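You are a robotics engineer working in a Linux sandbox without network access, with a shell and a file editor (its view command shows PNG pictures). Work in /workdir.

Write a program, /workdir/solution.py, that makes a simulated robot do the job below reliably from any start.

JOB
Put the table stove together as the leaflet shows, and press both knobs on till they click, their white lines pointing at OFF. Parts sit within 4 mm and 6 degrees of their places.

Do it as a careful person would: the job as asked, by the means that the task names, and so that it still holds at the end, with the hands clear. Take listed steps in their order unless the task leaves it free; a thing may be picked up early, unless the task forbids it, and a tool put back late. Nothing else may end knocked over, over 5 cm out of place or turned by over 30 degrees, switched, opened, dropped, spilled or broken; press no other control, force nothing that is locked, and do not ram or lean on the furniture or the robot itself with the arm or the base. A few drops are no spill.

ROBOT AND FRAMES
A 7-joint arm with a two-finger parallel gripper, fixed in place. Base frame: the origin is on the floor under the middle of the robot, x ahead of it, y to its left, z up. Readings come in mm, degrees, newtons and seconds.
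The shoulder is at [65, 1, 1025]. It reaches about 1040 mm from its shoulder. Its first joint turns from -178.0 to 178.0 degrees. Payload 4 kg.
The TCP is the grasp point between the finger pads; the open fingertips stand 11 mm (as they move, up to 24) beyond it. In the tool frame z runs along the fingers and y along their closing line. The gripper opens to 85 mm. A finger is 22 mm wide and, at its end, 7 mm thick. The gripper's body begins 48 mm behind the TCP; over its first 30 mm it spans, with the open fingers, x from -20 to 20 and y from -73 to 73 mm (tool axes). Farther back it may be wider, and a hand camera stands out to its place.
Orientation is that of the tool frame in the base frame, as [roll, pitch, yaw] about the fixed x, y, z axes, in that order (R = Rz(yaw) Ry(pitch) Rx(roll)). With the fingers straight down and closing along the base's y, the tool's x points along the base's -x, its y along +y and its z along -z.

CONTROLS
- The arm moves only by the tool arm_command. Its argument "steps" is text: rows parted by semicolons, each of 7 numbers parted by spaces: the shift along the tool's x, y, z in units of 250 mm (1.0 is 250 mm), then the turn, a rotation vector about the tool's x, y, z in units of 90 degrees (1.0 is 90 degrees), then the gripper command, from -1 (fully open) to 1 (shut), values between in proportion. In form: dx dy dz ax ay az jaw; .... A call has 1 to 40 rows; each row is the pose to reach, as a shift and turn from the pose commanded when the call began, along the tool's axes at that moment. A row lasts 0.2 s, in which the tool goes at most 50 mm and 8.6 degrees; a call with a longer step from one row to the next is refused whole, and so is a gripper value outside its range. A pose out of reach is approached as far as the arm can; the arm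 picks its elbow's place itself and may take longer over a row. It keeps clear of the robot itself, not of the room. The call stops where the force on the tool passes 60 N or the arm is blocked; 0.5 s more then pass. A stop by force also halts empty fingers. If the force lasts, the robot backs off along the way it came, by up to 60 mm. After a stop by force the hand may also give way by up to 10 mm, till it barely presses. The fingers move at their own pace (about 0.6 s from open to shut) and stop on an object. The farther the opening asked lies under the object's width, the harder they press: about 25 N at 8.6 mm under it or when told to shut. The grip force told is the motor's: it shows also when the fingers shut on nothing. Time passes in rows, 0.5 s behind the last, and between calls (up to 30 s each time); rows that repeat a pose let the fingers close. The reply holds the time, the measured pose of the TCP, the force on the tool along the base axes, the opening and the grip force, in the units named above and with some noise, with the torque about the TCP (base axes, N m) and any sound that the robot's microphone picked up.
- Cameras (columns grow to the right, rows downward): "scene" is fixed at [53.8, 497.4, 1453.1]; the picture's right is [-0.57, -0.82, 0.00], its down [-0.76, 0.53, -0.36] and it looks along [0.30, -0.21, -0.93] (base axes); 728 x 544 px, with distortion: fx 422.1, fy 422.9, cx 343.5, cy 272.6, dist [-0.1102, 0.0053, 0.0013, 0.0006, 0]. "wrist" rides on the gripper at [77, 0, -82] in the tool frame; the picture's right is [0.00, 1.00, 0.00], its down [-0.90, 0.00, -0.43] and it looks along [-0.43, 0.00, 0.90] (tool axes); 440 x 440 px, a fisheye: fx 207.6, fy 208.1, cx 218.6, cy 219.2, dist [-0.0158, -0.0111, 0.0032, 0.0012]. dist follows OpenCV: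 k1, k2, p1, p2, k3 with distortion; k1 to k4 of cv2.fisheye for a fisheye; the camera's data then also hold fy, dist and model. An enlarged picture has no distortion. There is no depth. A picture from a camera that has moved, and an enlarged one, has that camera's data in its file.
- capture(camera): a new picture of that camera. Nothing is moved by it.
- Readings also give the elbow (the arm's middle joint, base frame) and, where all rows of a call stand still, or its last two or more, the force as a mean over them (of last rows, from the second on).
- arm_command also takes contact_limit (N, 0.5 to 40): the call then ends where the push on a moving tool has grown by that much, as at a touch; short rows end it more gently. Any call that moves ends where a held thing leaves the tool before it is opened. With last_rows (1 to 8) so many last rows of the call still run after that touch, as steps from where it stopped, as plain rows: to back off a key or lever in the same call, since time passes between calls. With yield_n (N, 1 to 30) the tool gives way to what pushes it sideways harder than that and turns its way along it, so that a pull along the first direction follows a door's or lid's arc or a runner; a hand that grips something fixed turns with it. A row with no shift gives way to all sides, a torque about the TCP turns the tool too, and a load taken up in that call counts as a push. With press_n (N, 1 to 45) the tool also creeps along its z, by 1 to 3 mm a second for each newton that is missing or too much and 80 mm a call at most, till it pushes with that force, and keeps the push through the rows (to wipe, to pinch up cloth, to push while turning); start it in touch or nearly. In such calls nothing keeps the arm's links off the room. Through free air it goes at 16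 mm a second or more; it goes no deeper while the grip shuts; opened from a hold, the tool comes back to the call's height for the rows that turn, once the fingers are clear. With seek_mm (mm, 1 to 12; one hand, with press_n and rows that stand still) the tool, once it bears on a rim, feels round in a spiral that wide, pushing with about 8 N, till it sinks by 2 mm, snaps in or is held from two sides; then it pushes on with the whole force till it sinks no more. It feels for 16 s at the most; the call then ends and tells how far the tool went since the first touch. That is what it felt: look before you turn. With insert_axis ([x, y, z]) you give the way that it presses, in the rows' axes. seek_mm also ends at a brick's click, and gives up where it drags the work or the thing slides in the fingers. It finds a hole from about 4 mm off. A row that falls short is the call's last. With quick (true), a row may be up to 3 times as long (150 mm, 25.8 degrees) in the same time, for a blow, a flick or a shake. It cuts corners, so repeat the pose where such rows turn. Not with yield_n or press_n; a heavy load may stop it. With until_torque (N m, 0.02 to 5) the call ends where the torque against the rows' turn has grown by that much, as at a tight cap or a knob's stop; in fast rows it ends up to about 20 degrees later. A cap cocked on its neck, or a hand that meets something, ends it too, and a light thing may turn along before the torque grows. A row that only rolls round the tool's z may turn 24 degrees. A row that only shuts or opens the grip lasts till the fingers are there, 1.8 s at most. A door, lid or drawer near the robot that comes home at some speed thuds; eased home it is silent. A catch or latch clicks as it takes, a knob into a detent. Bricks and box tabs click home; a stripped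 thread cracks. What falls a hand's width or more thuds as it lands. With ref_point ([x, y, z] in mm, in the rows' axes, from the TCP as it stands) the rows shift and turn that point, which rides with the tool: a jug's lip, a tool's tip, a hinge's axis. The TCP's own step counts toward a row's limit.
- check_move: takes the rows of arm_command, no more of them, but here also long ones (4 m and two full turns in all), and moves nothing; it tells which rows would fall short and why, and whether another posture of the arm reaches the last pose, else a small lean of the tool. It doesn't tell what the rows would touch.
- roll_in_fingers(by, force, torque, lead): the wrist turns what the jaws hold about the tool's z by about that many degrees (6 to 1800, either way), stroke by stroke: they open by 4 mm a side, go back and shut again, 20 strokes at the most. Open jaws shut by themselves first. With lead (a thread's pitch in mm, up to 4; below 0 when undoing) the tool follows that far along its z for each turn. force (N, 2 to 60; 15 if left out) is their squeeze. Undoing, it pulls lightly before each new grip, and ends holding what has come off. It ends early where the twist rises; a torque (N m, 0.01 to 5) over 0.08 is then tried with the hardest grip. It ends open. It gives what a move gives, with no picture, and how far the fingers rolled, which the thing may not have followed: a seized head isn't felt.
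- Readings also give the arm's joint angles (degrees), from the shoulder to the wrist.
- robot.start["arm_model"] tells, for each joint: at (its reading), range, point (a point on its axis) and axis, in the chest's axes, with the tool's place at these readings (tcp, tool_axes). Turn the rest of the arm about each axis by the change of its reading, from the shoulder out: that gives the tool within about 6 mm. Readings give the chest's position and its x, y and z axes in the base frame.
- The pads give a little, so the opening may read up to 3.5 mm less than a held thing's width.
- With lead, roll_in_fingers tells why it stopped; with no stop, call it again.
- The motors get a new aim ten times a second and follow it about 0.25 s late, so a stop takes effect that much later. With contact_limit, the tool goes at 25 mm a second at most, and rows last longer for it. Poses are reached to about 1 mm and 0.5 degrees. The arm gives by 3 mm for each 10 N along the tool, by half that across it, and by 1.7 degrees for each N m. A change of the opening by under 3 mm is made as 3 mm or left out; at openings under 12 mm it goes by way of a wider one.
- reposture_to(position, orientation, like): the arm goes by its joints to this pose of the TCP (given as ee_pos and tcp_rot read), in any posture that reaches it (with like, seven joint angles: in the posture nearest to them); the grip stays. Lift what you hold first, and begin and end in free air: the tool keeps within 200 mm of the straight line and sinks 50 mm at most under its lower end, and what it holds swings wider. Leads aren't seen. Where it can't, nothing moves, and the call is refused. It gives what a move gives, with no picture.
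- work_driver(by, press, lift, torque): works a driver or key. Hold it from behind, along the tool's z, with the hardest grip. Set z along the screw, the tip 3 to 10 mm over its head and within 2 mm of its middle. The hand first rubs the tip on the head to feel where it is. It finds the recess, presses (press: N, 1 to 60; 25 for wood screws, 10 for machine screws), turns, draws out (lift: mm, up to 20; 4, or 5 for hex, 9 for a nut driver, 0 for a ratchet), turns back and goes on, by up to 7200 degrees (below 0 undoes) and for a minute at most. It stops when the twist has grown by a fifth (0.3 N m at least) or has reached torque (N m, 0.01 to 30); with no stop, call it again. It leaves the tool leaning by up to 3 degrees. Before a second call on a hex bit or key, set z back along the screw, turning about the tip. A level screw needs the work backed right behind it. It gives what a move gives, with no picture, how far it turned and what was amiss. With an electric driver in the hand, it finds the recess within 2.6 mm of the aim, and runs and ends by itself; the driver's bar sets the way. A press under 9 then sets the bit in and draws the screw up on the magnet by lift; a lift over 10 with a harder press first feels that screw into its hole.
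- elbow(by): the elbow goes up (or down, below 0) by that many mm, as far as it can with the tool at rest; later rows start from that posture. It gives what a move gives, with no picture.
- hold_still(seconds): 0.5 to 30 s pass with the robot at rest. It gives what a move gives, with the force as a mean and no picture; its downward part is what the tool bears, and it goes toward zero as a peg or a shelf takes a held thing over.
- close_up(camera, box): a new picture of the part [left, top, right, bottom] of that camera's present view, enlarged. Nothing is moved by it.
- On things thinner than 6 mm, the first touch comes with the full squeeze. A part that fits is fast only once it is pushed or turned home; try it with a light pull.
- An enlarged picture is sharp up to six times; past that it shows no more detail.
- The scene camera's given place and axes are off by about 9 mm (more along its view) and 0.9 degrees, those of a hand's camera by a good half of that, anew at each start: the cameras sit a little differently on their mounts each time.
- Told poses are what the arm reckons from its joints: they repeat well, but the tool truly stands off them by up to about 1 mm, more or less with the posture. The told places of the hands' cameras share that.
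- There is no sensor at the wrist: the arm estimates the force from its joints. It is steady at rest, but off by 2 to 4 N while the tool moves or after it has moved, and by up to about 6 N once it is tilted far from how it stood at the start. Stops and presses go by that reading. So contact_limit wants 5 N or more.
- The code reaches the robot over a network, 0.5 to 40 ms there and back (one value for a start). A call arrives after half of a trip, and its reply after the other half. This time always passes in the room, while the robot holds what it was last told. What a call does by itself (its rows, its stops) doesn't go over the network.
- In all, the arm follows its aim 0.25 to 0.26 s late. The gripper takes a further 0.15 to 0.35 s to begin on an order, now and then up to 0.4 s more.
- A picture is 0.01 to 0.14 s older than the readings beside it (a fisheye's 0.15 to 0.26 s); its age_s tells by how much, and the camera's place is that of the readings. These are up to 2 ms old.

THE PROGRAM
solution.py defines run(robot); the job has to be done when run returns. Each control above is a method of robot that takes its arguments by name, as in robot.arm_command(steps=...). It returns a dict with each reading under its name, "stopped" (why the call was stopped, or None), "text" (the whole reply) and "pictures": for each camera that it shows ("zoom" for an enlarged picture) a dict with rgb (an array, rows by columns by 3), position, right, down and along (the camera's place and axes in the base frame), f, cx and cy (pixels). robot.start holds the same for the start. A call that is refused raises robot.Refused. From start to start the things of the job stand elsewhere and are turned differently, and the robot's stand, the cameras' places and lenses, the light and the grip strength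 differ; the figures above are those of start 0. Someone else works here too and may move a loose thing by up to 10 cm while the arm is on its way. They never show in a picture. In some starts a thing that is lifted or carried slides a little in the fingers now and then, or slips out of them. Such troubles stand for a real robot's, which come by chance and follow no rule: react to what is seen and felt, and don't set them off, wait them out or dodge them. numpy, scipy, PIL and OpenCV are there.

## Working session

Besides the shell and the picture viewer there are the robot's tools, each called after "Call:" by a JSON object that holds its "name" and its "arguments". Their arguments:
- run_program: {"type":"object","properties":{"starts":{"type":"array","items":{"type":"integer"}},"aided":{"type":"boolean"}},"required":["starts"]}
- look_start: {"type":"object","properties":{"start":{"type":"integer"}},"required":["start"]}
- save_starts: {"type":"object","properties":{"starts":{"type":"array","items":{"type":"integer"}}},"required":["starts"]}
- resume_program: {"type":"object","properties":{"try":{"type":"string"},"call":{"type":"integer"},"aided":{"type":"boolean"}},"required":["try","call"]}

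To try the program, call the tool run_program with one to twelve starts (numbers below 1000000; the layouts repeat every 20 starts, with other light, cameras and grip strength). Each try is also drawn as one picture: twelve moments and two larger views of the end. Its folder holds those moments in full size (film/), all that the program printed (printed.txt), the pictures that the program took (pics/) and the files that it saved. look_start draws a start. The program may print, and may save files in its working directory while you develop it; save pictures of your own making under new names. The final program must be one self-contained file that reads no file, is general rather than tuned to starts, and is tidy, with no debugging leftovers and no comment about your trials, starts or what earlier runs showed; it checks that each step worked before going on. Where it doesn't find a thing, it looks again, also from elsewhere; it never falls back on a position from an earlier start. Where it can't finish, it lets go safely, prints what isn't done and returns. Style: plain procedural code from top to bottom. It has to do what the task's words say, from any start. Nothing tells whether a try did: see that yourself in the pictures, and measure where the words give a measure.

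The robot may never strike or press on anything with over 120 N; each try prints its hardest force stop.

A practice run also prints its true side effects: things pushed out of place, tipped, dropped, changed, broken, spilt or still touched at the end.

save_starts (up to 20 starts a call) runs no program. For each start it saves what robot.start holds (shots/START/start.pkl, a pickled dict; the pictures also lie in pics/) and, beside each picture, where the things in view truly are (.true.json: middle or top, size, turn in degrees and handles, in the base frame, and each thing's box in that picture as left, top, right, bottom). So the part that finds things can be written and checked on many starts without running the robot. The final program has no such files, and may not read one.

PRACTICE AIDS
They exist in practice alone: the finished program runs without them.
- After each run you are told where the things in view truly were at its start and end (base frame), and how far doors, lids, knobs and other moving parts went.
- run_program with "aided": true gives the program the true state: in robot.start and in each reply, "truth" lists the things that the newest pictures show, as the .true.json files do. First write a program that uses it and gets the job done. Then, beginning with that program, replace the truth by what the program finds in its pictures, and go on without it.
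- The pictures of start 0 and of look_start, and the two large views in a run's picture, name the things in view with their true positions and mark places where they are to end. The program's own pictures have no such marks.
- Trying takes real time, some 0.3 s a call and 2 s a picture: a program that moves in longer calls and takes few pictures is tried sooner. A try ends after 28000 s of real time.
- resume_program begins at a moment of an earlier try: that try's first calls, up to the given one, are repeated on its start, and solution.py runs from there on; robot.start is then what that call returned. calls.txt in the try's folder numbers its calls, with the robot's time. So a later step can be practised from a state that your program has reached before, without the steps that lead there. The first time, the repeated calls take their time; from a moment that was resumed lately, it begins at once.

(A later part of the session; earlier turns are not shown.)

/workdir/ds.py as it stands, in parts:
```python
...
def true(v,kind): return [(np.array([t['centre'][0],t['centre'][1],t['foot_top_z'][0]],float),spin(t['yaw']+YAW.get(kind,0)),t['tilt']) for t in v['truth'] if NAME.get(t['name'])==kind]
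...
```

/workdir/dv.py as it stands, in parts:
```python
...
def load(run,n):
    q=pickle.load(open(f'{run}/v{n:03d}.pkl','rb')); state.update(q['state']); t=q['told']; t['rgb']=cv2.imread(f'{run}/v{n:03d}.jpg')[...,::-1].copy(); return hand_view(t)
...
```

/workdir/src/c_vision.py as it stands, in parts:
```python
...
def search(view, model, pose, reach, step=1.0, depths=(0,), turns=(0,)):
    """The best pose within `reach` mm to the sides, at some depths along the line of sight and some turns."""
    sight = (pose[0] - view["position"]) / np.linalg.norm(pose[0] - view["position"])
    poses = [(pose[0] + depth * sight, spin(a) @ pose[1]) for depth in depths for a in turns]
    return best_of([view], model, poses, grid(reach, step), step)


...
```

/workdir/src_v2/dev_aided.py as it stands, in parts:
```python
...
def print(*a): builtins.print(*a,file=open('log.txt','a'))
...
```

```bash
cd /workdir && cat src/f_fallen.py && cat src/z_dev.py && cat v/tip2.py
```

```text
# ---------------------------------------------------------------- standing up a part that has fallen over

def lowest(kind, R):
    """How far a solid with these axes reaches below its middle."""
    return -(np.vstack(SOLIDS[kind]["pieces"]) @ R[2]).min()


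def rests(kind, at):
    """The poses in which a fallen part can lie on a point."""
    turned = [spin(yaw) @ turn([0, tilt, 0]) for tilt in SOLIDS[kind]["rests"]
              for yaw in (range(0, 360, 15) if tilt < 180 or kind == "knob" else [0])]
    return [(at + UP * lowest(kind, R), R) for R in turned]


def fit_lying(views, kind, at):
    """The pose of a part that lies near a point, and the least share of its outline found in one of the views."""
    model = SOLIDS[kind]
    p, R = best_of(views, model, rests(kind, at), grid(12, 1.5), 1.5)
    pose = best_of(views, model, [(p, spin(a) @ R) for a in range(-9, 10, 3)], grid(2.1, 0.7), 0.7)
    fits = [refine(view, model, pose, (3, 3, 1, 4, 4, 6)) for view in views]
    return fits[-1][0], min(quality for _, quality in fits)


def find_fallen(robot, kind):
    """The pose of a part that lies fallen over under the camera, made sure of from two sides, or None."""
    view, model, shifts, guesses = look(robot), SOLIDS[kind], grid(25, 2.5), []
    for tile in tiles(view, 0.7 * (view["position"][2] - table_height())):
        for ground in [tile] + [tile + UP * STOVE_HEIGHT] * over_stove(tile):
            p, R = best_of([view], model, rests(kind, ground), shifts, 2.5)
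            p, R = best_of([view], model, [(p, R)], grid(2, 1), 1)
            if not at_a_seat(p):
                score = scan(view, model, (p, R), np.zeros((1, 3)), 1)[0]
                guesses.append({"kind": kind, "pose": (p - UP * lowest(kind, R), R), "score": score})
    places = [guess["pose"][0] for guess in distinct(guesses)[:5]]
    first_views = [look(robot, at + UP * 15, model["width"] / 2 + 22) for at in places]
    for at, first in zip(places, first_views):
        if fit_lying([first], kind, at)[1] > 0.7:
            sides = [viewpoint(at, 200, state["away"] + twist, 20) for twist in (0, -60, 60)]
            travel(robot, *min(sides, key=lambda side: awkwardness(*side, hand_points(85), posts(), 0)))
            pose, quality = fit_lying([first, look(robot, at + UP * 15, model["width"] / 2 + 22)], kind, at)
            if quality > 0.75:
                return pose
    return None


def grip_lying(kind, pose, heading, lean):
    """The hand's pose to hold a lying part by its middle, or as near to it as the ground allows."""
    axes = hand_axes(heading, lean)
    tips = pose[0] + axes[:, 2] * 7
    tips[2] = max(tips[2], pose[0][2] - lowest(kind, pose[1]) + 2 + 11 * abs(np.sin(np.radians(lean))))
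    return tips - axes[:, 2] * tip_length(SOLIDS[kind]["width"]), axes


def plan_turn(kind, pose):
    """A grip on a lying part, and a pose between the burners that it stays in, as near to upright as the hand gets it."""
    model, (p, R) = SOLIDS[kind], pose
    obstacles, points, leans = posts(), hand_points(model["width"] + OPENING), range(-20, 61, 10)
    puts = []
    for lean in leans:
        spots = [beside_stove(0, away, 0) for away in range(-60, 61, 15)]
        grips = [grip_lying(kind, (spot + UP * lowest(kind, R), R), outward(spot), lean) for spot in spots]
        costs = [awkwardness(*grip, points, obstacles, 0) + abs(i - 4) / 2 for i, grip in enumerate(grips)]
        puts.append((min(costs), spots[np.argmin(costs)], grips[np.argmin(costs)][1]))
    plans = []
    for heading in angle_of(R[:, 1]) - 90 + np.arange(0, 360, 15 if R[2, 2] < -0.95 and kind != "knob" else 180):
        for lean in leans:
            grip = grip_lying(kind, pose, heading, lean)
            take = awkwardness(*grip, points, obstacles, ((p - state["stove"][0]) @ unit(state["away"])) + 60)
            for put, spot, axes in puts:
                turned = axes @ grip[1].T @ R
                tilt = tilt_of(turned)
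                if tilt < 0.35 * min(model["rests"]) or min(abs(tilt - rest) for rest in model["rests"]) < 13:
                    plans.append((take + put + tilt, grip, (spot + UP * lowest(kind, turned), turned)))
    return min(plans, key=lambda plan: plan[0])[1:]


def turn_up(robot, kind, pose):
    """Lay a fallen part on the stove, turned towards upright. Returns where it was left."""
    state["loose"] = [thing for thing in state["loose"] if apart(thing, {"kind": kind, "pose": pose})]
    width, ((p, axes), goal) = SOLIDS[kind]["width"], plan_turn(kind, pose)
    set_gap(robot, width + OPENING, wait=False)
    travel(robot, p + UP * (width + 30), axes)
    if not (move(robot, p, axes, step=5, contact_limit=8) or settle(robot, p, axes, 0.6)):
        set_gap(robot, 0)
        set_held(pose)
        z = posts()[:, 2].max() + width / 2 + 25
        if abs(state["gap"] - width) < 4 and not any(
                move(robot, *hand_pose_for((np.array([*place[:2], z]), R)), step=25) for place, R in (pose, goal)):
            pose = goal
        if abs(state["gap"] - width) < 4:
            move(robot, state["p"] - UP * (held_pose()[0][2] - pose[0][2] + 3), step=4, contact_limit=6)
        pose, state["held"] = held_pose(), None
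        set_gap(robot, width + OPENING)
        robot.hold_still(seconds=2)
    move(robot, state["p"] + UP * (width + 30), step=15)
    set_gap(robot, 85, wait=False)
    return pose[0]


def stand_up(robot, kind):
    """If a part lies fallen over under the camera, turn it stroke by stroke until it is seen standing."""
    for _ in range(6):
        pose = None if known(kind) else find_fallen(robot, kind)
        if pose is None:
            break
        look_down(robot, turn_up(robot, kind, pose) - unit(state["away"]) * 50, 0, kind)


# ---- dev logging
import builtins, pickle, time, traceback
np.set_printoptions(precision=1, suppress=True, linewidth=200)
_L = open("log.txt", "a"); _D = [0]; _N = [0]; _T = [0.0]; _C = [0]
def _log(*a): builtins.print(" " * _D[0] + f"[{_C[0]} p{_N[0]}]", *a, file=_L, flush=True)
def _f(v):
    if isinstance(v, dict) and "kind" in v: return f"<{v['kind']} {_f(v['pose'])} s{v['score']:.2f}>"
    if isinstance(v, tuple) and len(v) == 2 and getattr(v[1], "shape", 0) == (3, 3):
        return f"{v[0]}y{angle_of(v[1][:, 0]):.1f}t{np.degrees(np.arccos(np.clip(v[1][2, 2], -1, 1))):.1f}"
    if isinstance(v, (tuple, list)): return "(" + " ".join(_f(x) for x in v) + ")"
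    if isinstance(v, (float, np.floating)): return f"{v:.2f}"
    if isinstance(v, str): return v[:160]
    return str(v)
def _wrap(name, show=lambda a, k: _f([x for x in a[1:] if getattr(x, "shape", 0) != (3, 3)]), extra=lambda: "", enter=False):
    fn = globals()[name]
    def w(*a, **k):
        if enter: _log(">", name, show(a, k))
        _D[0] += 1
        try: r = fn(*a, **k)
        finally: _D[0] -= 1
        _log(name, "" if enter else show(a, k), "->", _f(r), extra()); return r
    globals()[name] = w
_hv = hand_view
def hand_view(picture):
    v = _hv(picture); _N[0] += 1
    pickle.dump({"told": {k: x for k, x in picture.items() if k != "rgb"}, "state": {k: x for k, x in state.items() if k != "lens"}}, open(f"v{_N[0]:03d}.pkl", "wb"))
    cv2.imwrite(f"v{_N[0]:03d}.jpg", picture["rgb"][..., ::-1], [cv2.IMWRITE_JPEG_QUALITY, 96])
    return v
_rf = fit_in_hand
def fit_in_hand(*a):
    r = _rf(*a); state["q"] = r[1]; return r
_send = send
def send(robot, poses, **o):
    r = _send(robot, poses, **o)
    if (r["stopped"] and "contact_limit" not in o) or "heard" in r["text"] or "press_n" in o: _log("STOP" if r["stopped"] else "text", (r["stopped"] or "")[:200], r["text"].partition("heard")[2][:60], state["p"], state["force"], state["gap"])
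    if not r['stopped'] and np.linalg.norm(state["p"] - poses[-1][0]) > 6 and not state["clicked"] and 'press_n' not in o: _log('SHORT', poses[-1][0], state['p'], r['joint angles'], r['text'].partition('elbow')[2][25:200].replace(chr(10), ' '))
    builtins.print(_C[0], r['joint angles'], state['p'], file=open('joints.txt', 'a'))
    return r
_none = lambda a, k: ""
_wrap("fit_part", enter=True)
_wrap("see_stove", extra=lambda: _f(state["stove"]))
_wrap("calibrate", extra=lambda: f"{_f(state['stove'])} {np.round(state['mount'], 2).tolist()}")
_wrap("look_around", _none, lambda: " ".join(f"{t['kind']}{t['pose'][0][:2].round().astype(int).tolist()}{t['score']:.2f}" for t in state["loose"]))
_wrap("measure", lambda a, k: _f(a[1:4]))
_wrap("plan_grip", _none)
_wrap("check_hold", _none, lambda: f"{state['held'][0]} tilt {np.degrees(np.cross(UP, held_pose()[1][:, 2]) @ state['R'])} q {state.get('q', 0):.2f} gap {state['gap']}")
_wrap("move_by_joints", extra=lambda: str(state["joints"]))
_wrap("check_stove", extra=lambda: _f(state["stove"]))
for _n in ("take", "set_in_place", "inspect", "put_back"): _wrap(_n, _none)
_wrap("lower", _none, lambda: f"{held_pose()[0]} F{state['force']}")
_wrap("fit_lying", lambda a, k: _f(a[1:3]), lambda: "")
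_wrap("find_fallen"); _wrap("turn_up", _none, lambda: str(state["joints"]))
_wrap("plan_turn", _none)
for _n in ("feel_for_seat", "press_home"): _wrap(_n, _none, lambda: f"{held_pose()[0]} F{state['force']}")
class _R:
    def __init__(s, r): s.r = r; s.start = r.start; s.Refused = r.Refused
    def __getattr__(s, n):
        def f(**k):
            _C[0] += 1; r = getattr(s.r, n)(**k); _T[0] = r.get("t", _T[0]); return r
        return f
_run = run
def run(robot):
    t0 = time.process_time()
    try: _run(_R(robot))
    except Exception: _log(traceback.format_exc()); print(traceback.format_exc()[-600:])
    _log("END", _T[0], "cpu", round(time.process_time() - t0))
# dev: lay parts on their sides or upside down before their turn
_rng = np.random.default_rng(); _pt = plan_turn; _fp = fit_part
def _planner(target, spot=None):
    def plan(kind, pose):
        R = pose[1]; obstacles, points = posts(), hand_points(SOLIDS[kind]["width"] + OPENING); plans = []; puts = []
        for lean in range(-20, 61, 10):
            spots = [beside_stove(0, a, 0) for a in range(-60, 61, 15)] if spot is None else [spot]
            hs = [0] if spot is None else _rng.uniform(-120, 120, 2)
            gs = [(s, grip_lying(kind, (s + UP * 20, np.eye(3)), outward(s) + h, lean)) for s in spots for h in hs]
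            puts.append(min(((awkwardness(*g, points, obstacles, 0), s, g[1]) for s, g in gs), key=lambda x: x[0]))
        for h in angle_of(R[:, 1]) - 90 + np.arange(0, 360, 15 if abs(R[2, 2]) > 0.95 and kind != "knob" else 180):
            for lean in range(-20, 61, 10):
                g = grip_lying(kind, pose, h, lean); t = awkwardness(*g, points, obstacles, 0)
                for c, s, axes in puts:
                    Q = axes @ g[1].T @ R; plans.append((t + c + 5 * abs(tilt_of(Q) - target), g, (s + UP * lowest(kind, Q), Q)))
        return min(plans, key=lambda p: p[0])[1:]
    return plan
def fit_part(robot, kind, at, count):
    global plan_turn
    if kind in _TIP and count == 1:
        for _ in range(2):
            thing, plan = approach(robot, seek_part(robot, kind, None)[0], on_stove((0, 0)))
            if thing: break
        src = np.array([*thing["pose"][0][:2], table_height()]); R = spin(angle_of(thing["pose"][1][:, 0]) + 90)
        pose = (src + UP * lowest(kind, R), R); flip = _rng.random() < 0.6
        for target, spot in [(90, None)] + [(180, None)] * (flip or kind == "knob") + [(None, src)] * (_rng.random() < 0.8):
            if kind == "knob" and target == 90: target = 100
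            plan_turn = _planner(tilt_of(pose[1]) if target is None else target, spot)
            last = turn_up(robot, kind, pose); plan_turn = _pt
            look_down(robot, last - unit(state["away"]) * 50, 0, kind)
            pose = None if known(kind) else find_fallen(robot, kind)
            ts = [(t["name"], t["centre"], t["tilt"]) for t in robot.capture(camera="wrist").get("truth", []) if t["tilt"] > 5]
            _log("TIPPED", kind, target, _f(pose), ts)
            if pose is None or (kind == "knob" and not flip and target == 100 and tilt_of(pose[1]) > 100): break
        state["dropped"].add(kind); seek_part(robot, kind, last)
    return _fp(robot, kind, at, count)
_TIP = globals().get("_TIP", set(SOLIDS))
```

```bash
cd /workdir && cat src/e_job.py
```

```text
# ---------------------------------------------------------------- choosing a grip

def posts(but=None):
    """Upright cylinders (x, y, top, radius) that enclose the parts and what stands out of the stove."""
    rows = [[*on_stove(at, z)[0], radius] for at, z, radius in STOVE_POSTS]
    parts = [(thing["kind"], thing["pose"]) for thing in state["loose"] if thing is not but]
    for kind, (p, R) in parts + [(kind, seat_of(kind, at)) for kind, at in state["placed"]]:
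        radius, height = SIZES[kind]
        if kind == "support":
            rows += [[*(p + R @ unit(a) * r + UP * height), 13] for a in (0, 90, 180, 270) for r in (53, 78)]
            radius, height = 80, 6
        rows.append([*(p + UP * height), radius])
    return np.array(rows)


def hand_points(gap):
    """Points on the outside of the fingers, the gripper, the wrist and the camera, in tool axes."""
    tip, half = tip_length(gap), gap / 2
    slices = [(-11, 11, half + 7, tip), (-11, 11, half + 11, tip - 12), (-11, 11, half + 16, tip - 25),
              (-19, 19, half + 32, tip - 40), (-20, 20, half + 32, -55), (-40, 40, 40, -78), (-45, 45, 45, -160),
              (-55, 55, 55, -310), (50, 98, 22, -64)]
    return np.array([(x, y, z) for x0, x1, w, z in slices for x in (x0, (x0 + x1) / 2, x1) for y in (-w, 0, w)])


def crowding(points, obstacles, bounds):
    """By how much points come closer than is comfortable to obstacles, the stove or the edge of the known space."""
    def distance(out):
        return np.linalg.norm(np.maximum(out, 0), axis=-1) + np.minimum(out.max(-1), 0)

    aside = np.linalg.norm(points[:, None, :2] - obstacles[:, :2], axis=2) - obstacles[:, 3]
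    to_things = distance(np.stack([aside, points[:, None, 2] - obstacles[:, 2]], -1)).min()
    local = (points - state["stove"][0]) @ spin(state["away"] - 90)
    to_stove = distance(np.column_stack([abs(local[:, :2]) - STOVE_HALF, local[:, 2]])).min()
    beyond = max(0, bounds[0] - local[:, 0].min(), local[:, 0].max() - bounds[1], local[:, 1].max() - bounds[2])
    return max(0, 12 - to_things) ** 2 / 4 + max(0, 14 - to_stove) ** 2 / 4 + beyond / 2


def awkwardness(p, axes, points, obstacles, behind):
    """What speaks against a pose of the hand that it comes down to from above. It may go `behind` the stove's middle."""
    twist = abs(wrap(heading_of(axes) - outward(p)))
    bounds = (*state["bounds"][:2], max(state["bounds"][2], behind))
    return (10 * (out_of_reach(p, axes) + out_of_reach(p + UP * 70, axes)) + 0.04 * twist + max(0, twist - 160)
            + crowding(p + points @ axes.T, obstacles, bounds))


def grip_pose(kind, base, heading, lean):
    """The hand's pose when it holds a part whose base is here. A support is held by the arm nearest the wrist."""
    width, tips = GRIPS[kind]
    axes = hand_axes(heading, lean)
    if kind == "support":
        return base - unit(heading) * 54 + UP * 59 - axes[:, 2] * (tip_length(width) - 11), axes
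    return base + UP * (tips + 11 * abs(np.sin(np.radians(lean)))) - axes[:, 2] * tip_length(width), axes


def standoff(kind, heading):
    """From a seat to where its part is held so that the camera sees the seat past it."""
    return -unit(heading) * (0 if kind == "support" else SIZES[kind][0] + 38)


def plan_grip(thing, seat):
    """The heading and lean to take a part with, and the heading to set it down with."""
    kind, (base, R) = thing["kind"], thing["pose"]
    obstacles = posts(but=thing)
    points = hand_points(GRIPS[kind][0] + OPENING)
    spots = [((other["pose"][0] - state["stove"][0]) @ spin(state["away"] - 90), SIZES[other["kind"]][0])
             for other in state["loose"] + [thing]]
    state["bounds"] = (min(state["bounds"][0], *(p[0] - r for p, r in spots)),
                       max(state["bounds"][1], *(p[0] + r for p, r in spots)), state["bounds"][2])

    def cost(base, heading, lean, behind):
        p, axes = grip_pose(kind, base, heading, lean)
        eye = {"position": p + axes @ state["camera at"] + UP * 20}
        hidden = behind_stove(eye, base + SIZES[kind][0] * np.array([unit(a) for a in range(0, 360, 45)])).mean()
        return awkwardness(p, axes, points, obstacles, behind) + 12 * hidden

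    yaw, seat_yaw = angle_of(R[:, 0]), angle_of(seat[1][:, 0])
    if kind == "knob":
        choices = [([yaw + a], [seat_yaw + a]) for a in (0, 180)]
    elif kind == "support":
        choices = [(yaw + np.arange(0, 360, 90), seat_yaw + np.arange(0, 360, 90))]
    else:
        choices = [(state["away"] + np.arange(-165, 166, 15), outward(seat[0]) + np.array([0, -30, 30]))]
    behind, plans = spots[-1][0][1] + spots[-1][1] + 30, []
    for lean in range(-12, 46, 3):
        for takes, sets in choices:
            take = min((cost(base, heading, lean, behind), heading) for heading in takes)
            put = min((cost(seat[0], heading, lean, 0) + 10 * out_of_reach(
                *grip_pose(kind, seat[0] + standoff(kind, heading) + UP * 70, heading, lean)), heading) for heading in sets)
            plans.append((take[0] + put[0] + abs(lean), take[1], lean, put[1]))
    return min(plans)[1:]


# ---------------------------------------------------------------- taking a part

def held_pose():
    return state["p"] + state["R"] @ state["held"][0], state["R"] @ state["held"][1]


def set_held(pose):
    state["held"] = (pose[0] - state["p"]) @ state["R"], state["R"].T @ pose[1]


def hand_pose_for(pose):
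    """Where the hand must be for the part that it holds to have this pose."""
    axes = pose[1] @ state["held"][1].T
    return pose[0] - axes @ state["held"][0], axes


def holds(kind):
    return GRIPS[kind][0] - min(4, GRIPS[kind][0] / 2) < state["gap"] < GRIPS[kind][0] + 4


def check_hold(robot, kind):
    """See how the part lies in the fingers, where it may have slid or swung. False if it is not there."""
    rest(robot)
    if not holds(kind):
        return False
    pose, quality = fit_in_hand(look_at(robot, kind, held_pose(), 10), kind, held_pose())
    if quality > 0.5:
        set_held(pose)
    return True


def let_go(robot, kind):
    """Open the fingers, which is safe only with the part standing, and draw the hand up."""
    if not holds(kind):
        state["dropped"].add(kind)
    set_gap(robot, GRIPS[kind][0] + OPENING)
    move(robot, state["p"] + UP * 65, step=20)
    set_gap(robot, min(85, GRIPS[kind][0] + 40), wait=False)
    state["held"] = None


def approach(robot, thing, seat):
    """Bring the open fingers over a part and measure it. Returns the part, as it now lies, and the plan to grip it."""
    kind = thing["kind"]
    heading, lean, _ = plan_grip(thing, seat)
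    set_gap(robot, min(85, GRIPS[kind][0] + 40), wait=False)
    for _ in range(3):
        p, axes = grip_pose(kind, thing["pose"][0], heading, lean)
        if np.linalg.norm((p - state["p"])[:2]) < 25 and abs(wrap(heading - heading_of(state["R"]))) < 20:
            move(robot, p + UP * 75, axes)
            rest(robot)
        else:
            travel(robot, p + UP * 75, axes)
        look_around(robot)
        pose, quality = measure(robot, kind, thing["pose"], 12, free=kind != "knob")
        seen = {"kind": kind, "pose": pose, "score": quality}
        if quality < 0.58:
            state["loose"] = [other for other in state["loose"] if other["kind"] != kind or apart(other, thing)]
            return None, None
        thing = seen
        state["loose"] = [other for other in state["loose"] if apart(other, thing)] + [thing]
        plan = plan_grip(thing, seat)
        if abs(wrap(plan[0] - heading)) < 16 and abs(plan[1] - lean) < 7:
            return thing, plan
        heading, lean, _ = plan
    return None, None


def take(robot, thing, plan):
    """Look once more from just above the part, grip it and lift it. True if it is in the hand."""
    kind, (heading, lean, _) = thing["kind"], plan
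    width, tips = GRIPS[kind]
    above = UP * (SIZES[kind][1] - tips + 9)
    p, axes = grip_pose(kind, thing["pose"][0], heading, lean)
    set_gap(robot, width + OPENING, wait=False)
    stopped = move(robot, p + above + UP * 20, axes, step=15) or move(robot, p + above, axes, step=10, contact_limit=10)
    rest(robot)
    pose, quality = measure(robot, kind, thing["pose"], 4, turns=(-2, 0, 2), free=kind != "knob")
    state["loose"] = [other for other in state["loose"] if other is not thing]
    if stopped or quality < 0.55:
        move(robot, state["p"] + UP * 60, step=20)
        return False
    if kind in ("support", "knob"):
        heading += wrap(angle_of(pose[1][:, 0]) - heading, 90)
    p, axes = grip_pose(kind, pose[0], heading, lean)
    settle(robot, p + above, axes)
    move(robot, p, axes, step=3, contact_limit=8)
    if state["p"][2] > p[2] + 2.5:
        move(robot, state["p"] + UP * 60, step=20)
        return False
    settle(robot, p, axes, 0.6)
    set_gap(robot, 0)
    set_held((pose[0] - axes[:, 1] * ((pose[0] - state["p"]) @ axes[:, 1]), pose[1]))
    if holds(kind) and not move(robot, state["p"] + UP * 20, step=4, contact_limit=15) and check_hold(robot, kind):
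        return True
    put_back(robot, kind)
    return False


def put_back(robot, kind):
    """Lower whatever the fingers still hold until it stands, and let go."""
    rest(robot)
    if holds(kind):
        move(robot, state["p"] - UP * (held_pose()[0][2] - table_height() + 2), step=3, contact_limit=7)
    let_go(robot, kind)


# ---------------------------------------------------------------- setting a part in its place

def carry(robot, kind, goal):
    """Carry the part, upright and just high enough, to above a pose. Returns why it stopped, or None."""
    p, R = held_pose()
    obstacles = posts()
    path = np.linspace(p[:2], goal[0][:2], 40)
    gaps = np.linalg.norm(path[:, None] - obstacles[:, :2], axis=2).min(0) - obstacles[:, 3] - SIZES[kind][0]
    swings = kind == "support"
    z = max(state["stove"][0][2] + 14, *obstacles[gaps < (120 if swings else 25), 2], goal[0][2]) + (26 if swings else 16)
    return (move(robot, *hand_pose_for((np.array([*p[:2], z]), level(R))), step=20)
            or move(robot, *hand_pose_for((np.array([*goal[0][:2], z]), goal[1])), step=30))


def aim(robot, kind, at, seat, heading):
    """Carry the part up to its seat and measure what it goes on. Returns the seat as seen, or None."""
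    mark, z = GOES_ON[kind]
    mark = f"{'large' if at == LARGE_BURNER else 'small'} tube" if mark == "tube" else mark
    R = level(held_pose()[1])
    R = spin(heading - heading_of(state["R"])) @ R
    if kind in ("support", "knob"):
        R = spin(wrap(angle_of(seat[1][:, 0]) - angle_of(R[:, 0]), 90)) @ R
    for further in (0, 25):
        if carry(robot, kind, (seat[0] + standoff(kind, heading) - unit(heading) * further, R)) or not check_hold(robot, kind):
            return None
        (p, _), quality = measure(robot, mark, on_stove(at, z), 6 + further, free=False)
        if quality > 0.6:
            centring = np.clip((on_stove(at, z)[0] - p) / 2, -0.5, 0.5) * (mark in GRIPS)
            return p + centring + UP * (SEATS[kind][0] - z), R
    return None


def lower(robot, kind, seat):
    """Set the part down on its seat until it touches. Returns how far above the seat it came to a stop."""
    hover = seat[0] + UP * (SEATS[kind][1] + 4), seat[1]
    p, axes = hand_pose_for(hover)
    over = np.array([*p[:2], max(p[2], state["p"][2])])
    if move(robot, over, axes, step=20) or move(robot, p, axes, step=8, contact_limit=10) or settle(robot, p, axes):
        return None
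    for _ in range(2):
        move(robot, p - UP * (SEATS[kind][1] + 9), axes, step=1.5, contact_limit=6)
        if not holds(kind):
            return None
        if held_pose()[0][2] - seat[0][2] < SEATED:
            break
    return held_pose()[0][2] - seat[0][2]


def feel_for_seat(robot):
    """Let the part feel its way from a rim into its seat, and leave the hand resting lightly."""
    down = [float(v) for v in -UP @ state["R"]]
    if not send(robot, [(state["p"], state["R"])] * 3, press_n=10, seek_mm=3, insert_axis=down)["stopped"]:
        move(robot, state["p"] - UP * 12, step=1.5, contact_limit=5)


def press_home(robot):
    """Push straight down, harder and harder, and take back what the arm has given. True if the part has clicked,
    or else withstands a light pull."""
    top, pushed, stopped = state["p"][2], 0, None
    while not (state["clicked"] or stopped or pushed >= 40 or state["force"][2] > 42):
        stopped = send(robot, [(state["p"] - UP * 2, state["R"])] * 3)["stopped"]
        pushed += 2
    if not stopped:
        send(robot, [(state["p"] + UP * max(0, pushed - (top - state["p"][2]) - 1), state["R"])] * 3)
    if not state["clicked"]:
        top = state["p"][2]
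        move(robot, state["p"] + UP * 15, step=1.5, contact_limit=6)
        state["clicked"] = holds("knob") and state["p"][2] < top + 2
    return state["clicked"]


def set_in_place(robot, kind, at, seat, heading):
    """Bring the held part to its seat and push it home. True if it got there."""
    for _ in range(3):
        goal = aim(robot, kind, at, seat, heading)
        if goal is None:
            return False
        R = level(held_pose()[1])
        goal = goal[0], spin(wrap(angle_of(goal[1][:, 0]) - angle_of(R[:, 0]))) @ R
        height = lower(robot, kind, goal)
        if height is not None and height > SEATED and check_hold(robot, kind) and held_pose()[0][2] - goal[0][2] > SEATED:
            feel_for_seat(robot)
        if not holds(kind):
            return False
        if held_pose()[0][2] - goal[0][2] < SEATED and (kind != "knob" or press_home(robot)):
            return True
        move(robot, state["p"] + UP * (SEATS[kind][1] + 6), step=5)
    return False


def sits(kind, pose, seat):
    off = pose[0] - seat[0]
    yaw = wrap(angle_of(pose[1][:, 0]) - angle_of(seat[1][:, 0]), {"support": 90, "knob": 360}.get(kind, 1))
    return np.linalg.norm(off[:2]) < (2.8 if kind == "support" else 3.6) and abs(off[2]) < 3.5 and tilt_of(pose[1]) < 4 and abs(yaw) < 5


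def inspect(robot, kind, seat):
    """Measure the part at a seat, from other sides too if it seems amiss. Returns it, or None if it is not there."""
    radius, height = SIZES[kind]
    thing = None
    for twist in (None, 0, 50):
        if twist is None:
            rest(robot)
        else:
            face(robot, seat[0] + UP * height / 2, 190 + radius / 2, outward(seat[0]) + twist, 15)
        pose, quality = measure(robot, kind, seat, 8, turns=None if "head" in kind else (-6, -3, 0, 3, 6))
        if quality > 0.55:
            thing = {"kind": kind, "pose": pose, "score": quality}
            if sits(kind, pose, seat):
                break
    return thing


# ---------------------------------------------------------------- the job

def fit_part(robot, kind, at, count):
    """Put one of the `count` loose parts of a kind in its place. True once it is seen to sit there."""
    last = misplaced = None
    state["clicked"] = False
    for _ in range(9):
        seat = seat_of(kind, at)
        choice = [misplaced] if misplaced else seek_part(robot, kind, last)[:count]
        if not choice:
            return False
        thing = min(choice, key=lambda thing: np.linalg.norm(thing["pose"][0] - seat[0]))
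        last = thing["pose"][0]
        thing, plan = approach(robot, thing, seat)
        misplaced = None
        if thing is None:
            continue
        if take(robot, thing, plan):
            source = thing["pose"][0], level(held_pose()[1])
            if not set_in_place(robot, kind, at, seat, plan[2]) and holds(kind):
                carry(robot, kind, source)
                put_back(robot, kind)
                check_stove(robot)
            else:
                last = held_pose()[0]
                let_go(robot, kind)
        if np.linalg.norm((last - seat[0])[:2]) < 60:
            misplaced = inspect(robot, kind, seat)
            if misplaced and sits(kind, misplaced["pose"], seat) and (kind != "knob" or state["clicked"]):
                return True
    return False


def begin(robot):
    state["clicked"] = False
    note(robot.start)
    lens = robot.start["pictures"]["wrist"]
    chest = np.array(robot.start["chest position"])
    first, second = robot.start["arm_model"]["point"][:2]
    state.update({"shoulder": chest + [first[0], first[1], second[2]], "jaw": -1.0, "held": None,
                  "lens": lens, "mount": np.zeros(6), "camera at": (lens["position"] - state["p"]) @ state["R"],
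                  "camera axes": state["R"].T @ np.column_stack([lens["right"], lens["down"], lens["along"]]),
                  "loose": [], "placed": [], "dropped": set(), "bounds": (-STOVE_HALF[0] - 60, STOVE_HALF[0] + 60, STOVE_HALF[1] + 45)})


def assemble(robot):
    if not (find_stove(robot) and calibrate(robot)):
        print("The stove was not found.")
        return
    for spot in SURVEY:
        look_down(robot, beside_stove(*spot, 0))
    for i, (kind, at) in enumerate(STEPS):
        if not fit_part(robot, kind, at, [other for other, _ in STEPS[i:]].count(kind)):
            break
        state["placed"].append((kind, at))
    face(robot, beside_stove(0, -60, 0), 300, state["away"], 25)


def run(robot):
    begin(robot)
    try:
        assemble(robot)
    except robot.Refused as refusal:
        print("The robot refused a call:", refusal)
        if state["held"]:
            put_back(robot, STEPS[len(state["placed"])][0])
    left = STEPS[len(state["placed"]):]
    if left:
        print("Not done:", ", ".join(kind for kind, _ in left))
    else:
        print("The stove is put together, with both knobs at OFF.")
```

```bash
cd /workdir && ls; ls tries 2>/dev/null | tail -30; cat rep.sh; cat dv.py; cat sub.py
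```

```text
__pycache__
a1.py
a2.py
a3.py
a4.py
an.py
build.sh
devlib.py
ds.py
dv.py
ex.py
m4.npy
mont.py
pics
rep.sh
runs
shots
solution.py
src
src_v1
src_v2
start0
sub.py
t_cal.py
t_h2.py
t_h3.py
t_h4.py
t_hand.py
t_m.py
t_parts.py
t_r2.py
t_red.py
t_reg.py
t_s2.py
t_sup.py
t_surv.py
t_unw.py
v
#!/bin/bash
# summary of unusual log lines of a batch
for d in runs/$1_start*; do echo "== $d $(tail -1 $d/log.txt)"; grep -n "STOP\|SHORT\|feel_for\|False\|put_back\|Error\|check_stove\|inspect  -> None" $d/log.txt | cut -c1-${2:-150}; n=$(grep -c move_by_joints $d/log.txt); [ $n != 1 ] && echo "  repostures $n"; 
python3 - $d <<'P'
import sys,re,numpy as np
L=open(sys.argv[1]+'/log.txt').read().split('\n'); prev=None; w=[]
for l in L:
    if 'plan_grip' in l: prev=None
    m=re.search(r'> fit_part \((.*?) \(',l)
    if m: kind=m.group(1)
    m=re.search(r'(p\d+)\] check_hold  -> True \[(.*?)\] tilt \[(.*?)\] q ([\d.]+)',l)
    if m:
        h=np.array(m.group(2).split(),float); t=np.array(m.group(3).split(),float); q=float(m.group(4))
        if (prev is not None and np.linalg.norm(h-prev)>2) or abs(t).max()>2 or q<0.58: print('  hold',kind,m.group(1),None if prev is None else (h-prev).round(1),t,q)
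        prev=h
    m=re.search(r'measure \((.*?) \[(.*?)\]y.*? (\d+)\) -> \(\[(.*?)\]y.*? ([\d.]+)\)',l)
    if m and m.group(3)=='8':
        a,b=[np.array(m.group(k).split(),float) for k in (2,4)]; w.append(np.linalg.norm((b-a)[:2]))
    m=re.search(r'lower  -> ([-\d.]+)',l)
    if m and abs(float(m.group(1)))>2.3: print('  lower',kind,m.group(1))
print('  offsets',' '.join(f'{x:.1f}' for x in w))
P
done
import pickle,glob,os,sys
exec(''.join(open('/workdir/src/'+f).read() for f in ['a_motion.py','b_shapes.py','c_vision.py','d_look.py','f_fallen.py','e_job.py']))
np.set_printoptions(precision=2,suppress=True,linewidth=170)
from mont import mont
def load(run,n):
    q=pickle.load(open(f'{run}/v{n:03d}.pkl','rb')); state.update(q['state']); t=q['told']; t['rgb']=cv2.imread(f'{run}/v{n:03d}.jpg')[...,::-1].copy(); return hand_view(t)
def draw(v,model,pose,z=1,im=None):
    if im is None: im=cv2.resize(v['rgb'][...,::-1],None,fx=z,fy=z,interpolation=cv2.INTER_CUBIC)
    local,uv,ac,found,sc=match(v,model,pose,0.6)
    for u,f in zip(project(v,pose[0]+local@pose[1].T),found): cv2.circle(im,tuple(int(round(((a+.5)*z-.5)*16)) for a in u),16,(0,255,0) if f else (0,0,255),-1,cv2.LINE_AA,4)
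    return im
if __name__=='__main__':
    fs=[]
    for a in sys.argv[2:]:
        if '_' in a: run='runs/'+a
        else: fs.append(f'{run}/v{int(a):03d}.jpg')
    mont(fs,'v/m.png',int(sys.argv[1]),440)
def sub(p, pairs):
    s=open(p).read()
    for a,b in pairs:
        if isinstance(a,tuple):
            i=s.index(a[0]); j=s.index(a[1],i) if a[1] else len(s); s=s[:i]+b+s[j:]
        else:
            assert s.count(a)==1,(p,a,s.count(a)); s=s.replace(a,b)
    open(p,'w').write(s)
```

```bash
cd /workdir && python3 - <<'P'
import glob,re,numpy as np,json
# cap qualities
q={}
for d in sorted(glob.glob('runs/01[347]_start*')):
    for l in open(d+'/log.txt'):
        m=re.search(r'measure \(cap \[(.*?)\]y.*? (\d+)\) -> \(\[(.*?)\]y.*?t([\d.]+) ([\d.]+)\)',l)
        if m: q.setdefault(m.group(2),[]).append((float(m.group(5)),float(m.group(4)),d[5:]))
for k,v in q.items():
    print(k,len(v),sorted((a,t) for a,t,_ in v)[:14],'max tilt',sorted(t for a,t,_ in v if a>0.55)[-5:])
# j3 ranges
for d in sorted(glob.glob('runs/017_start*')+glob.glob('runs/020_start*')):
    try: J=np.array([json.loads(re.search(r'\[.*?\]',l).group(0)) for l in open(d+'/joints.txt')])
    except Exception as e: print(d,e); continue
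    print(d,J.min(0).round(),J.max(0).round())
P
python3 - <<'P'
import json,glob,numpy as np
f=sorted(glob.glob('/workdir/shots/*/pics/*scene*.true.json'))
print(len(f)); t=json.load(open(f[0])); print(json.dumps(t)[:1500])
P
```

```text
12 33 [(0.0, 1.9), (0.56, 7.7), (0.7, 0.1), (0.83, 0.3), (0.83, 0.7), (0.86, 0.2), (0.92, 0.4), (0.94, 0.0), (0.94, 0.1), (0.94, 0.1), (0.94, 0.2), (0.95, 0.0), (0.95, 0.1), (0.95, 0.1)] max tilt [0.3, 0.3, 0.4, 0.7, 7.7]
4 31 [(0.64, 0.1), (0.83, 0.7), (0.86, 0.1), (0.94, 0.4), (0.95, 0.2), (0.97, 0.2), (0.97, 0.2), (0.97, 0.3), (0.97, 0.4), (0.98, 0.0), (0.98, 0.2), (0.98, 0.3), (1.0, 0.1), (1.0, 0.1)] max tilt [0.5, 0.6, 0.6, 0.7, 0.7]
8 30 [(0.95, 0.2), (0.97, 0.1), (0.97, 0.2), (0.97, 0.4), (0.97, 0.4), (0.98, 0.1), (0.98, 0.1), (0.98, 0.1), (0.98, 0.1), (0.98, 0.1), (0.98, 0.2), (0.98, 0.2), (0.98, 0.3), (0.98, 0.3)] max tilt [0.4, 0.4, 0.4, 0.4, 0.4]
3 47 [(0.0, 0.0), (0.0, 0.0), (0.0, 0.0), (0.0, 0.0), (0.0, 0.0), (0.0, 0.0), (0.0, 0.0), (0.0, 0.0), (0.0, 0.0), (0.0, 0.0), (0.0, 0.0), (0.0, 0.0), (0.0, 0.0), (0.0, 0.0)] max tilt [0.0, 0.0, 0.0]
runs/017_start100 [ 13.   6. -51.  13. -26.  -8. -95.] [ 95.  71.  47. 122.  34.  94. 134.]
runs/017_start101 [   2.    8.  -76.    2.  -16.  -11. -109.] [ 97.  69.  37. 127.  48. 110. 121.]
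runs/017_start102 [  -6.    6.  -70.    2.  -30.   -7. -120.] [105.  73.  54. 124.  78. 101. 111.]
runs/017_start103 [  0.   6. -49.  19. -42. -13. -98.] [ 92.  68.  32. 134.  28.  92. 134.]
runs/017_start104 [  3.   5. -50.  25. -20. -13. -99.] [ 94.  69.  37. 140.  29.  97. 136.]
runs/017_start105 [  4.  12. -38.  16. -29.  -4. -77.] [ 90.  74.  36. 119.  30. 104. 167.]
runs/017_start106 [ -4.   7. -42.  22. -68.  -4. -93.] [ 94.  77.  64. 122.  29.  99. 143.]
runs/017_start107 [   2.    8.  -45.    4.  -24.   -4. -100.] [101.  70.  45. 122.  35.  99. 128.]
runs/017_start108 [   8.    2.  -72.    3.  -25.  -13. -109.] [ 92.  70.  38. 129.  46.  96. 121.]
runs/017_start109 [  1.   9. -50.  14. -24.  -4. -89.] [ 91.  75.  25. 125.  34.  97. 141.]
runs/017_start110 [ -32.   -3.  -69.    3.  -16.  -12. -128.] [106.  78.  39. 131.  35.  90. 133.]
runs/017_start111 [  0.   2. -36.   2. -42. -12. -79.] [102.  71.  49. 126.  22.  95. 152.]
runs/020_start0 [ -25.   -5. -102.    2. -158. -118. -157.] [ 98.  84.  69. 133. 130. 105. 176.]
runs/020_start14 [   0.   28.  -22.    2.  -36.   -1. -110.] [116.  77.  55. 111.  10.  94. 144.]
runs/020_start17 [ -75.  -44. -106.    7.  -86.  -82. -162.] [ 97.  84.  97. 140. 147. 116. 176.]
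runs/020_start2 [ -27.    7. -106.    2. -164. -106. -148.] [114.  77.  79. 135. 165. 107. 176.]
runs/020_start5 [-12.   3. -47.   5. -34. -51. -90.] [106.  79.  44. 125.  46. 104. 156.]
runs/020_start8 [ -62.    2.  -73.    8.  -56.  -66. -176.] [111.  93.  79. 136.  80. 113. 147.]
20
{"time_s": 0.0, "things": [{"name": "table stove", "centre": [508.0, 479.0, 782.0], "size": [542.0, 270.0, 84.0], "yaw": -46.0, "tilt": 0, "foot_top_z": [740.0, 824.0], "box": [90, 86, 317, 368]}, {"name": "drip tray", "centre": [117.0, 695.0, 746.0], "size": [140.0, 140.0, 12.0], "yaw": -61.0, "tilt": 0, "foot_top_z": [740.0, 752.0], "box": [176, 420, 267, 517]}, {"name": "large burner cup", "centre": [173.0, 529.0, 756.0], "size": [59.0, 59.0, 32.0], "yaw": 41.0, "tilt": 0, "foot_top_z": [740.0, 772.0], "box": [270, 358, 308, 396]}, {"name": "large burner head", "centre": [257.0, 424.0, 749.0], "size": [59.0, 59.0, 19.0], "yaw": -8.0, "tilt": 0, "foot_top_z": [740.0, 759.0], "box": [299, 285, 333, 320]}, {"name": "pan support", "centre": [256.0, 853.0, 772.0], "size": [158.0, 158.0, 64.0], "yaw": 63.0, "tilt": 0, "foot_top_z": [740.0, 804.0], "box": [35, 393, 151, 502]}, {"name": "drip tray", "centre": [677.0, 94.0, 746.0], "size": [140.0, 140.0, 12.0], "yaw": 42.0, "tilt": 0, "foot_top_z": [740.0, 752.0], "box": [306, 52, 368, 99]}, {"name": "small burner cup", "centre": [504.0, 183.0, 756.0], "size": [47.0, 47.0, 32.0], "yaw": 35.0, "tilt": 0, "foot_top_z": [740.0, 772.0], "box": [337, 127, 360, 150]}, {"name": "small burner head", "centre": [433.0, 224.0, 749.0], "size": [47.0, 47.0, 19.0], "yaw": -37.0, "tilt": 0, "foot_top_z": [740.0, 759.0], "box": [340, 165, 365, 187]}, {"name": "pan support", "centre": [908.0, 300.0, 772.0], "size": [158.0, 158.0, 64.0], "yaw": 52.0
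```

```bash
cd /workdir && python3 - <<'P'
import json,glob,numpy as np,re
rows=[]
for f in sorted(glob.glob('/workdir/shots/*/pics/*scene*.true.json')):
    T=json.load(open(f))['things']; s=[t for t in T if t['name']=='table stove'][0]
    c=np.array(s['centre'][:2]); y=np.radians(s['yaw']+90); a=np.array([np.cos(y),np.sin(y)])
    if a@c<0: a=-a
    r=np.array([a[1],-a[0]])
    for t in T:
        d=np.array(t['centre'][:2])-c; rows.append((t['name'],d@r,d@a,t['size']))
for n in sorted(set(r[0] for r in rows)):
    v=np.array([(r[1],r[2]) for r in rows if r[0]==n]); print(n,len(v),v.min(0).round(),v.max(0).round(),[r[3] for r in rows if r[0]==n][0])
q=[]
for d in sorted(glob.glob('runs/01[347]_start*')):
    for l in open(d+'/log.txt'):
        m=re.search(r'measure \(cap \[(.*?)\]y.*? (3)\) -> \(\[(.*?)\]y.*?t([\d.]+) ([\d.]+)\)',l)
        if m and float(m.group(5))>0: q.append((float(m.group(5)),d[5:]))
print(sorted(q))
P
grep -n "cap.* 12) ->" runs/01[347]_start*/log.txt | awk '{print $1,$NF}' | sort -k2 | head -5
```

```text
drip tray 40 [-526. -265.] [514. -43.] [140.0, 140.0, 12.0]
large burner cup 20 [-391. -268.] [-162. -192.] [59.0, 59.0, 32.0]
large burner head 20 [-222. -265.] [ -47. -189.] [59.0, 59.0, 19.0]
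pan support 40 [-476.  -46.] [495. 184.] [158.0, 158.0, 64.0]
simmer cap 20 [-307. -286.] [217. -12.] [28.0, 28.0, 19.0]
small burner cup 20 [ -39. -290.] [ 358. -172.] [47.0, 47.0, 32.0]
small burner head 20 [  91. -269.] [342.  79.] [47.0, 47.0, 19.0]
stove knob 40 [-139. -291.] [ 168. -180.] [40.0, 40.0, 26.0]
table stove 20 [0. 0.] [0. 0.] [542.0, 270.0, 84.0]
[(0.2, '017_start110'), (0.27, '017_start110'), (0.27, '017_start110'), (0.27, '017_start110'), (0.28, '017_start110'), (0.3, '017_start110'), (0.31, '017_start110'), (0.31, '017_start110'), (0.31, '017_start110'), (0.34, '017_start110'), (0.34, '017_start110'), (0.36, '017_start110'), (0.38, '017_start110'), (0.38, '017_start110'), (0.39, '017_start110'), (0.41, '017_start110'), (0.44, '017_start110'), (0.47, '017_start110'), (0.5, '017_start110'), (0.53, '017_start110'), (0.58, '017_start110'), (0.58, '017_start110'), (0.59, '017_start110')]
runs/017_start110/log.txt:163: 0.00)
runs/017_start110/log.txt:160: 0.56)
runs/017_start111/log.txt:102: 0.70)
runs/013_start23/log.txt:107: 0.83)
runs/014_start49/log.txt:105: 0.83)
```

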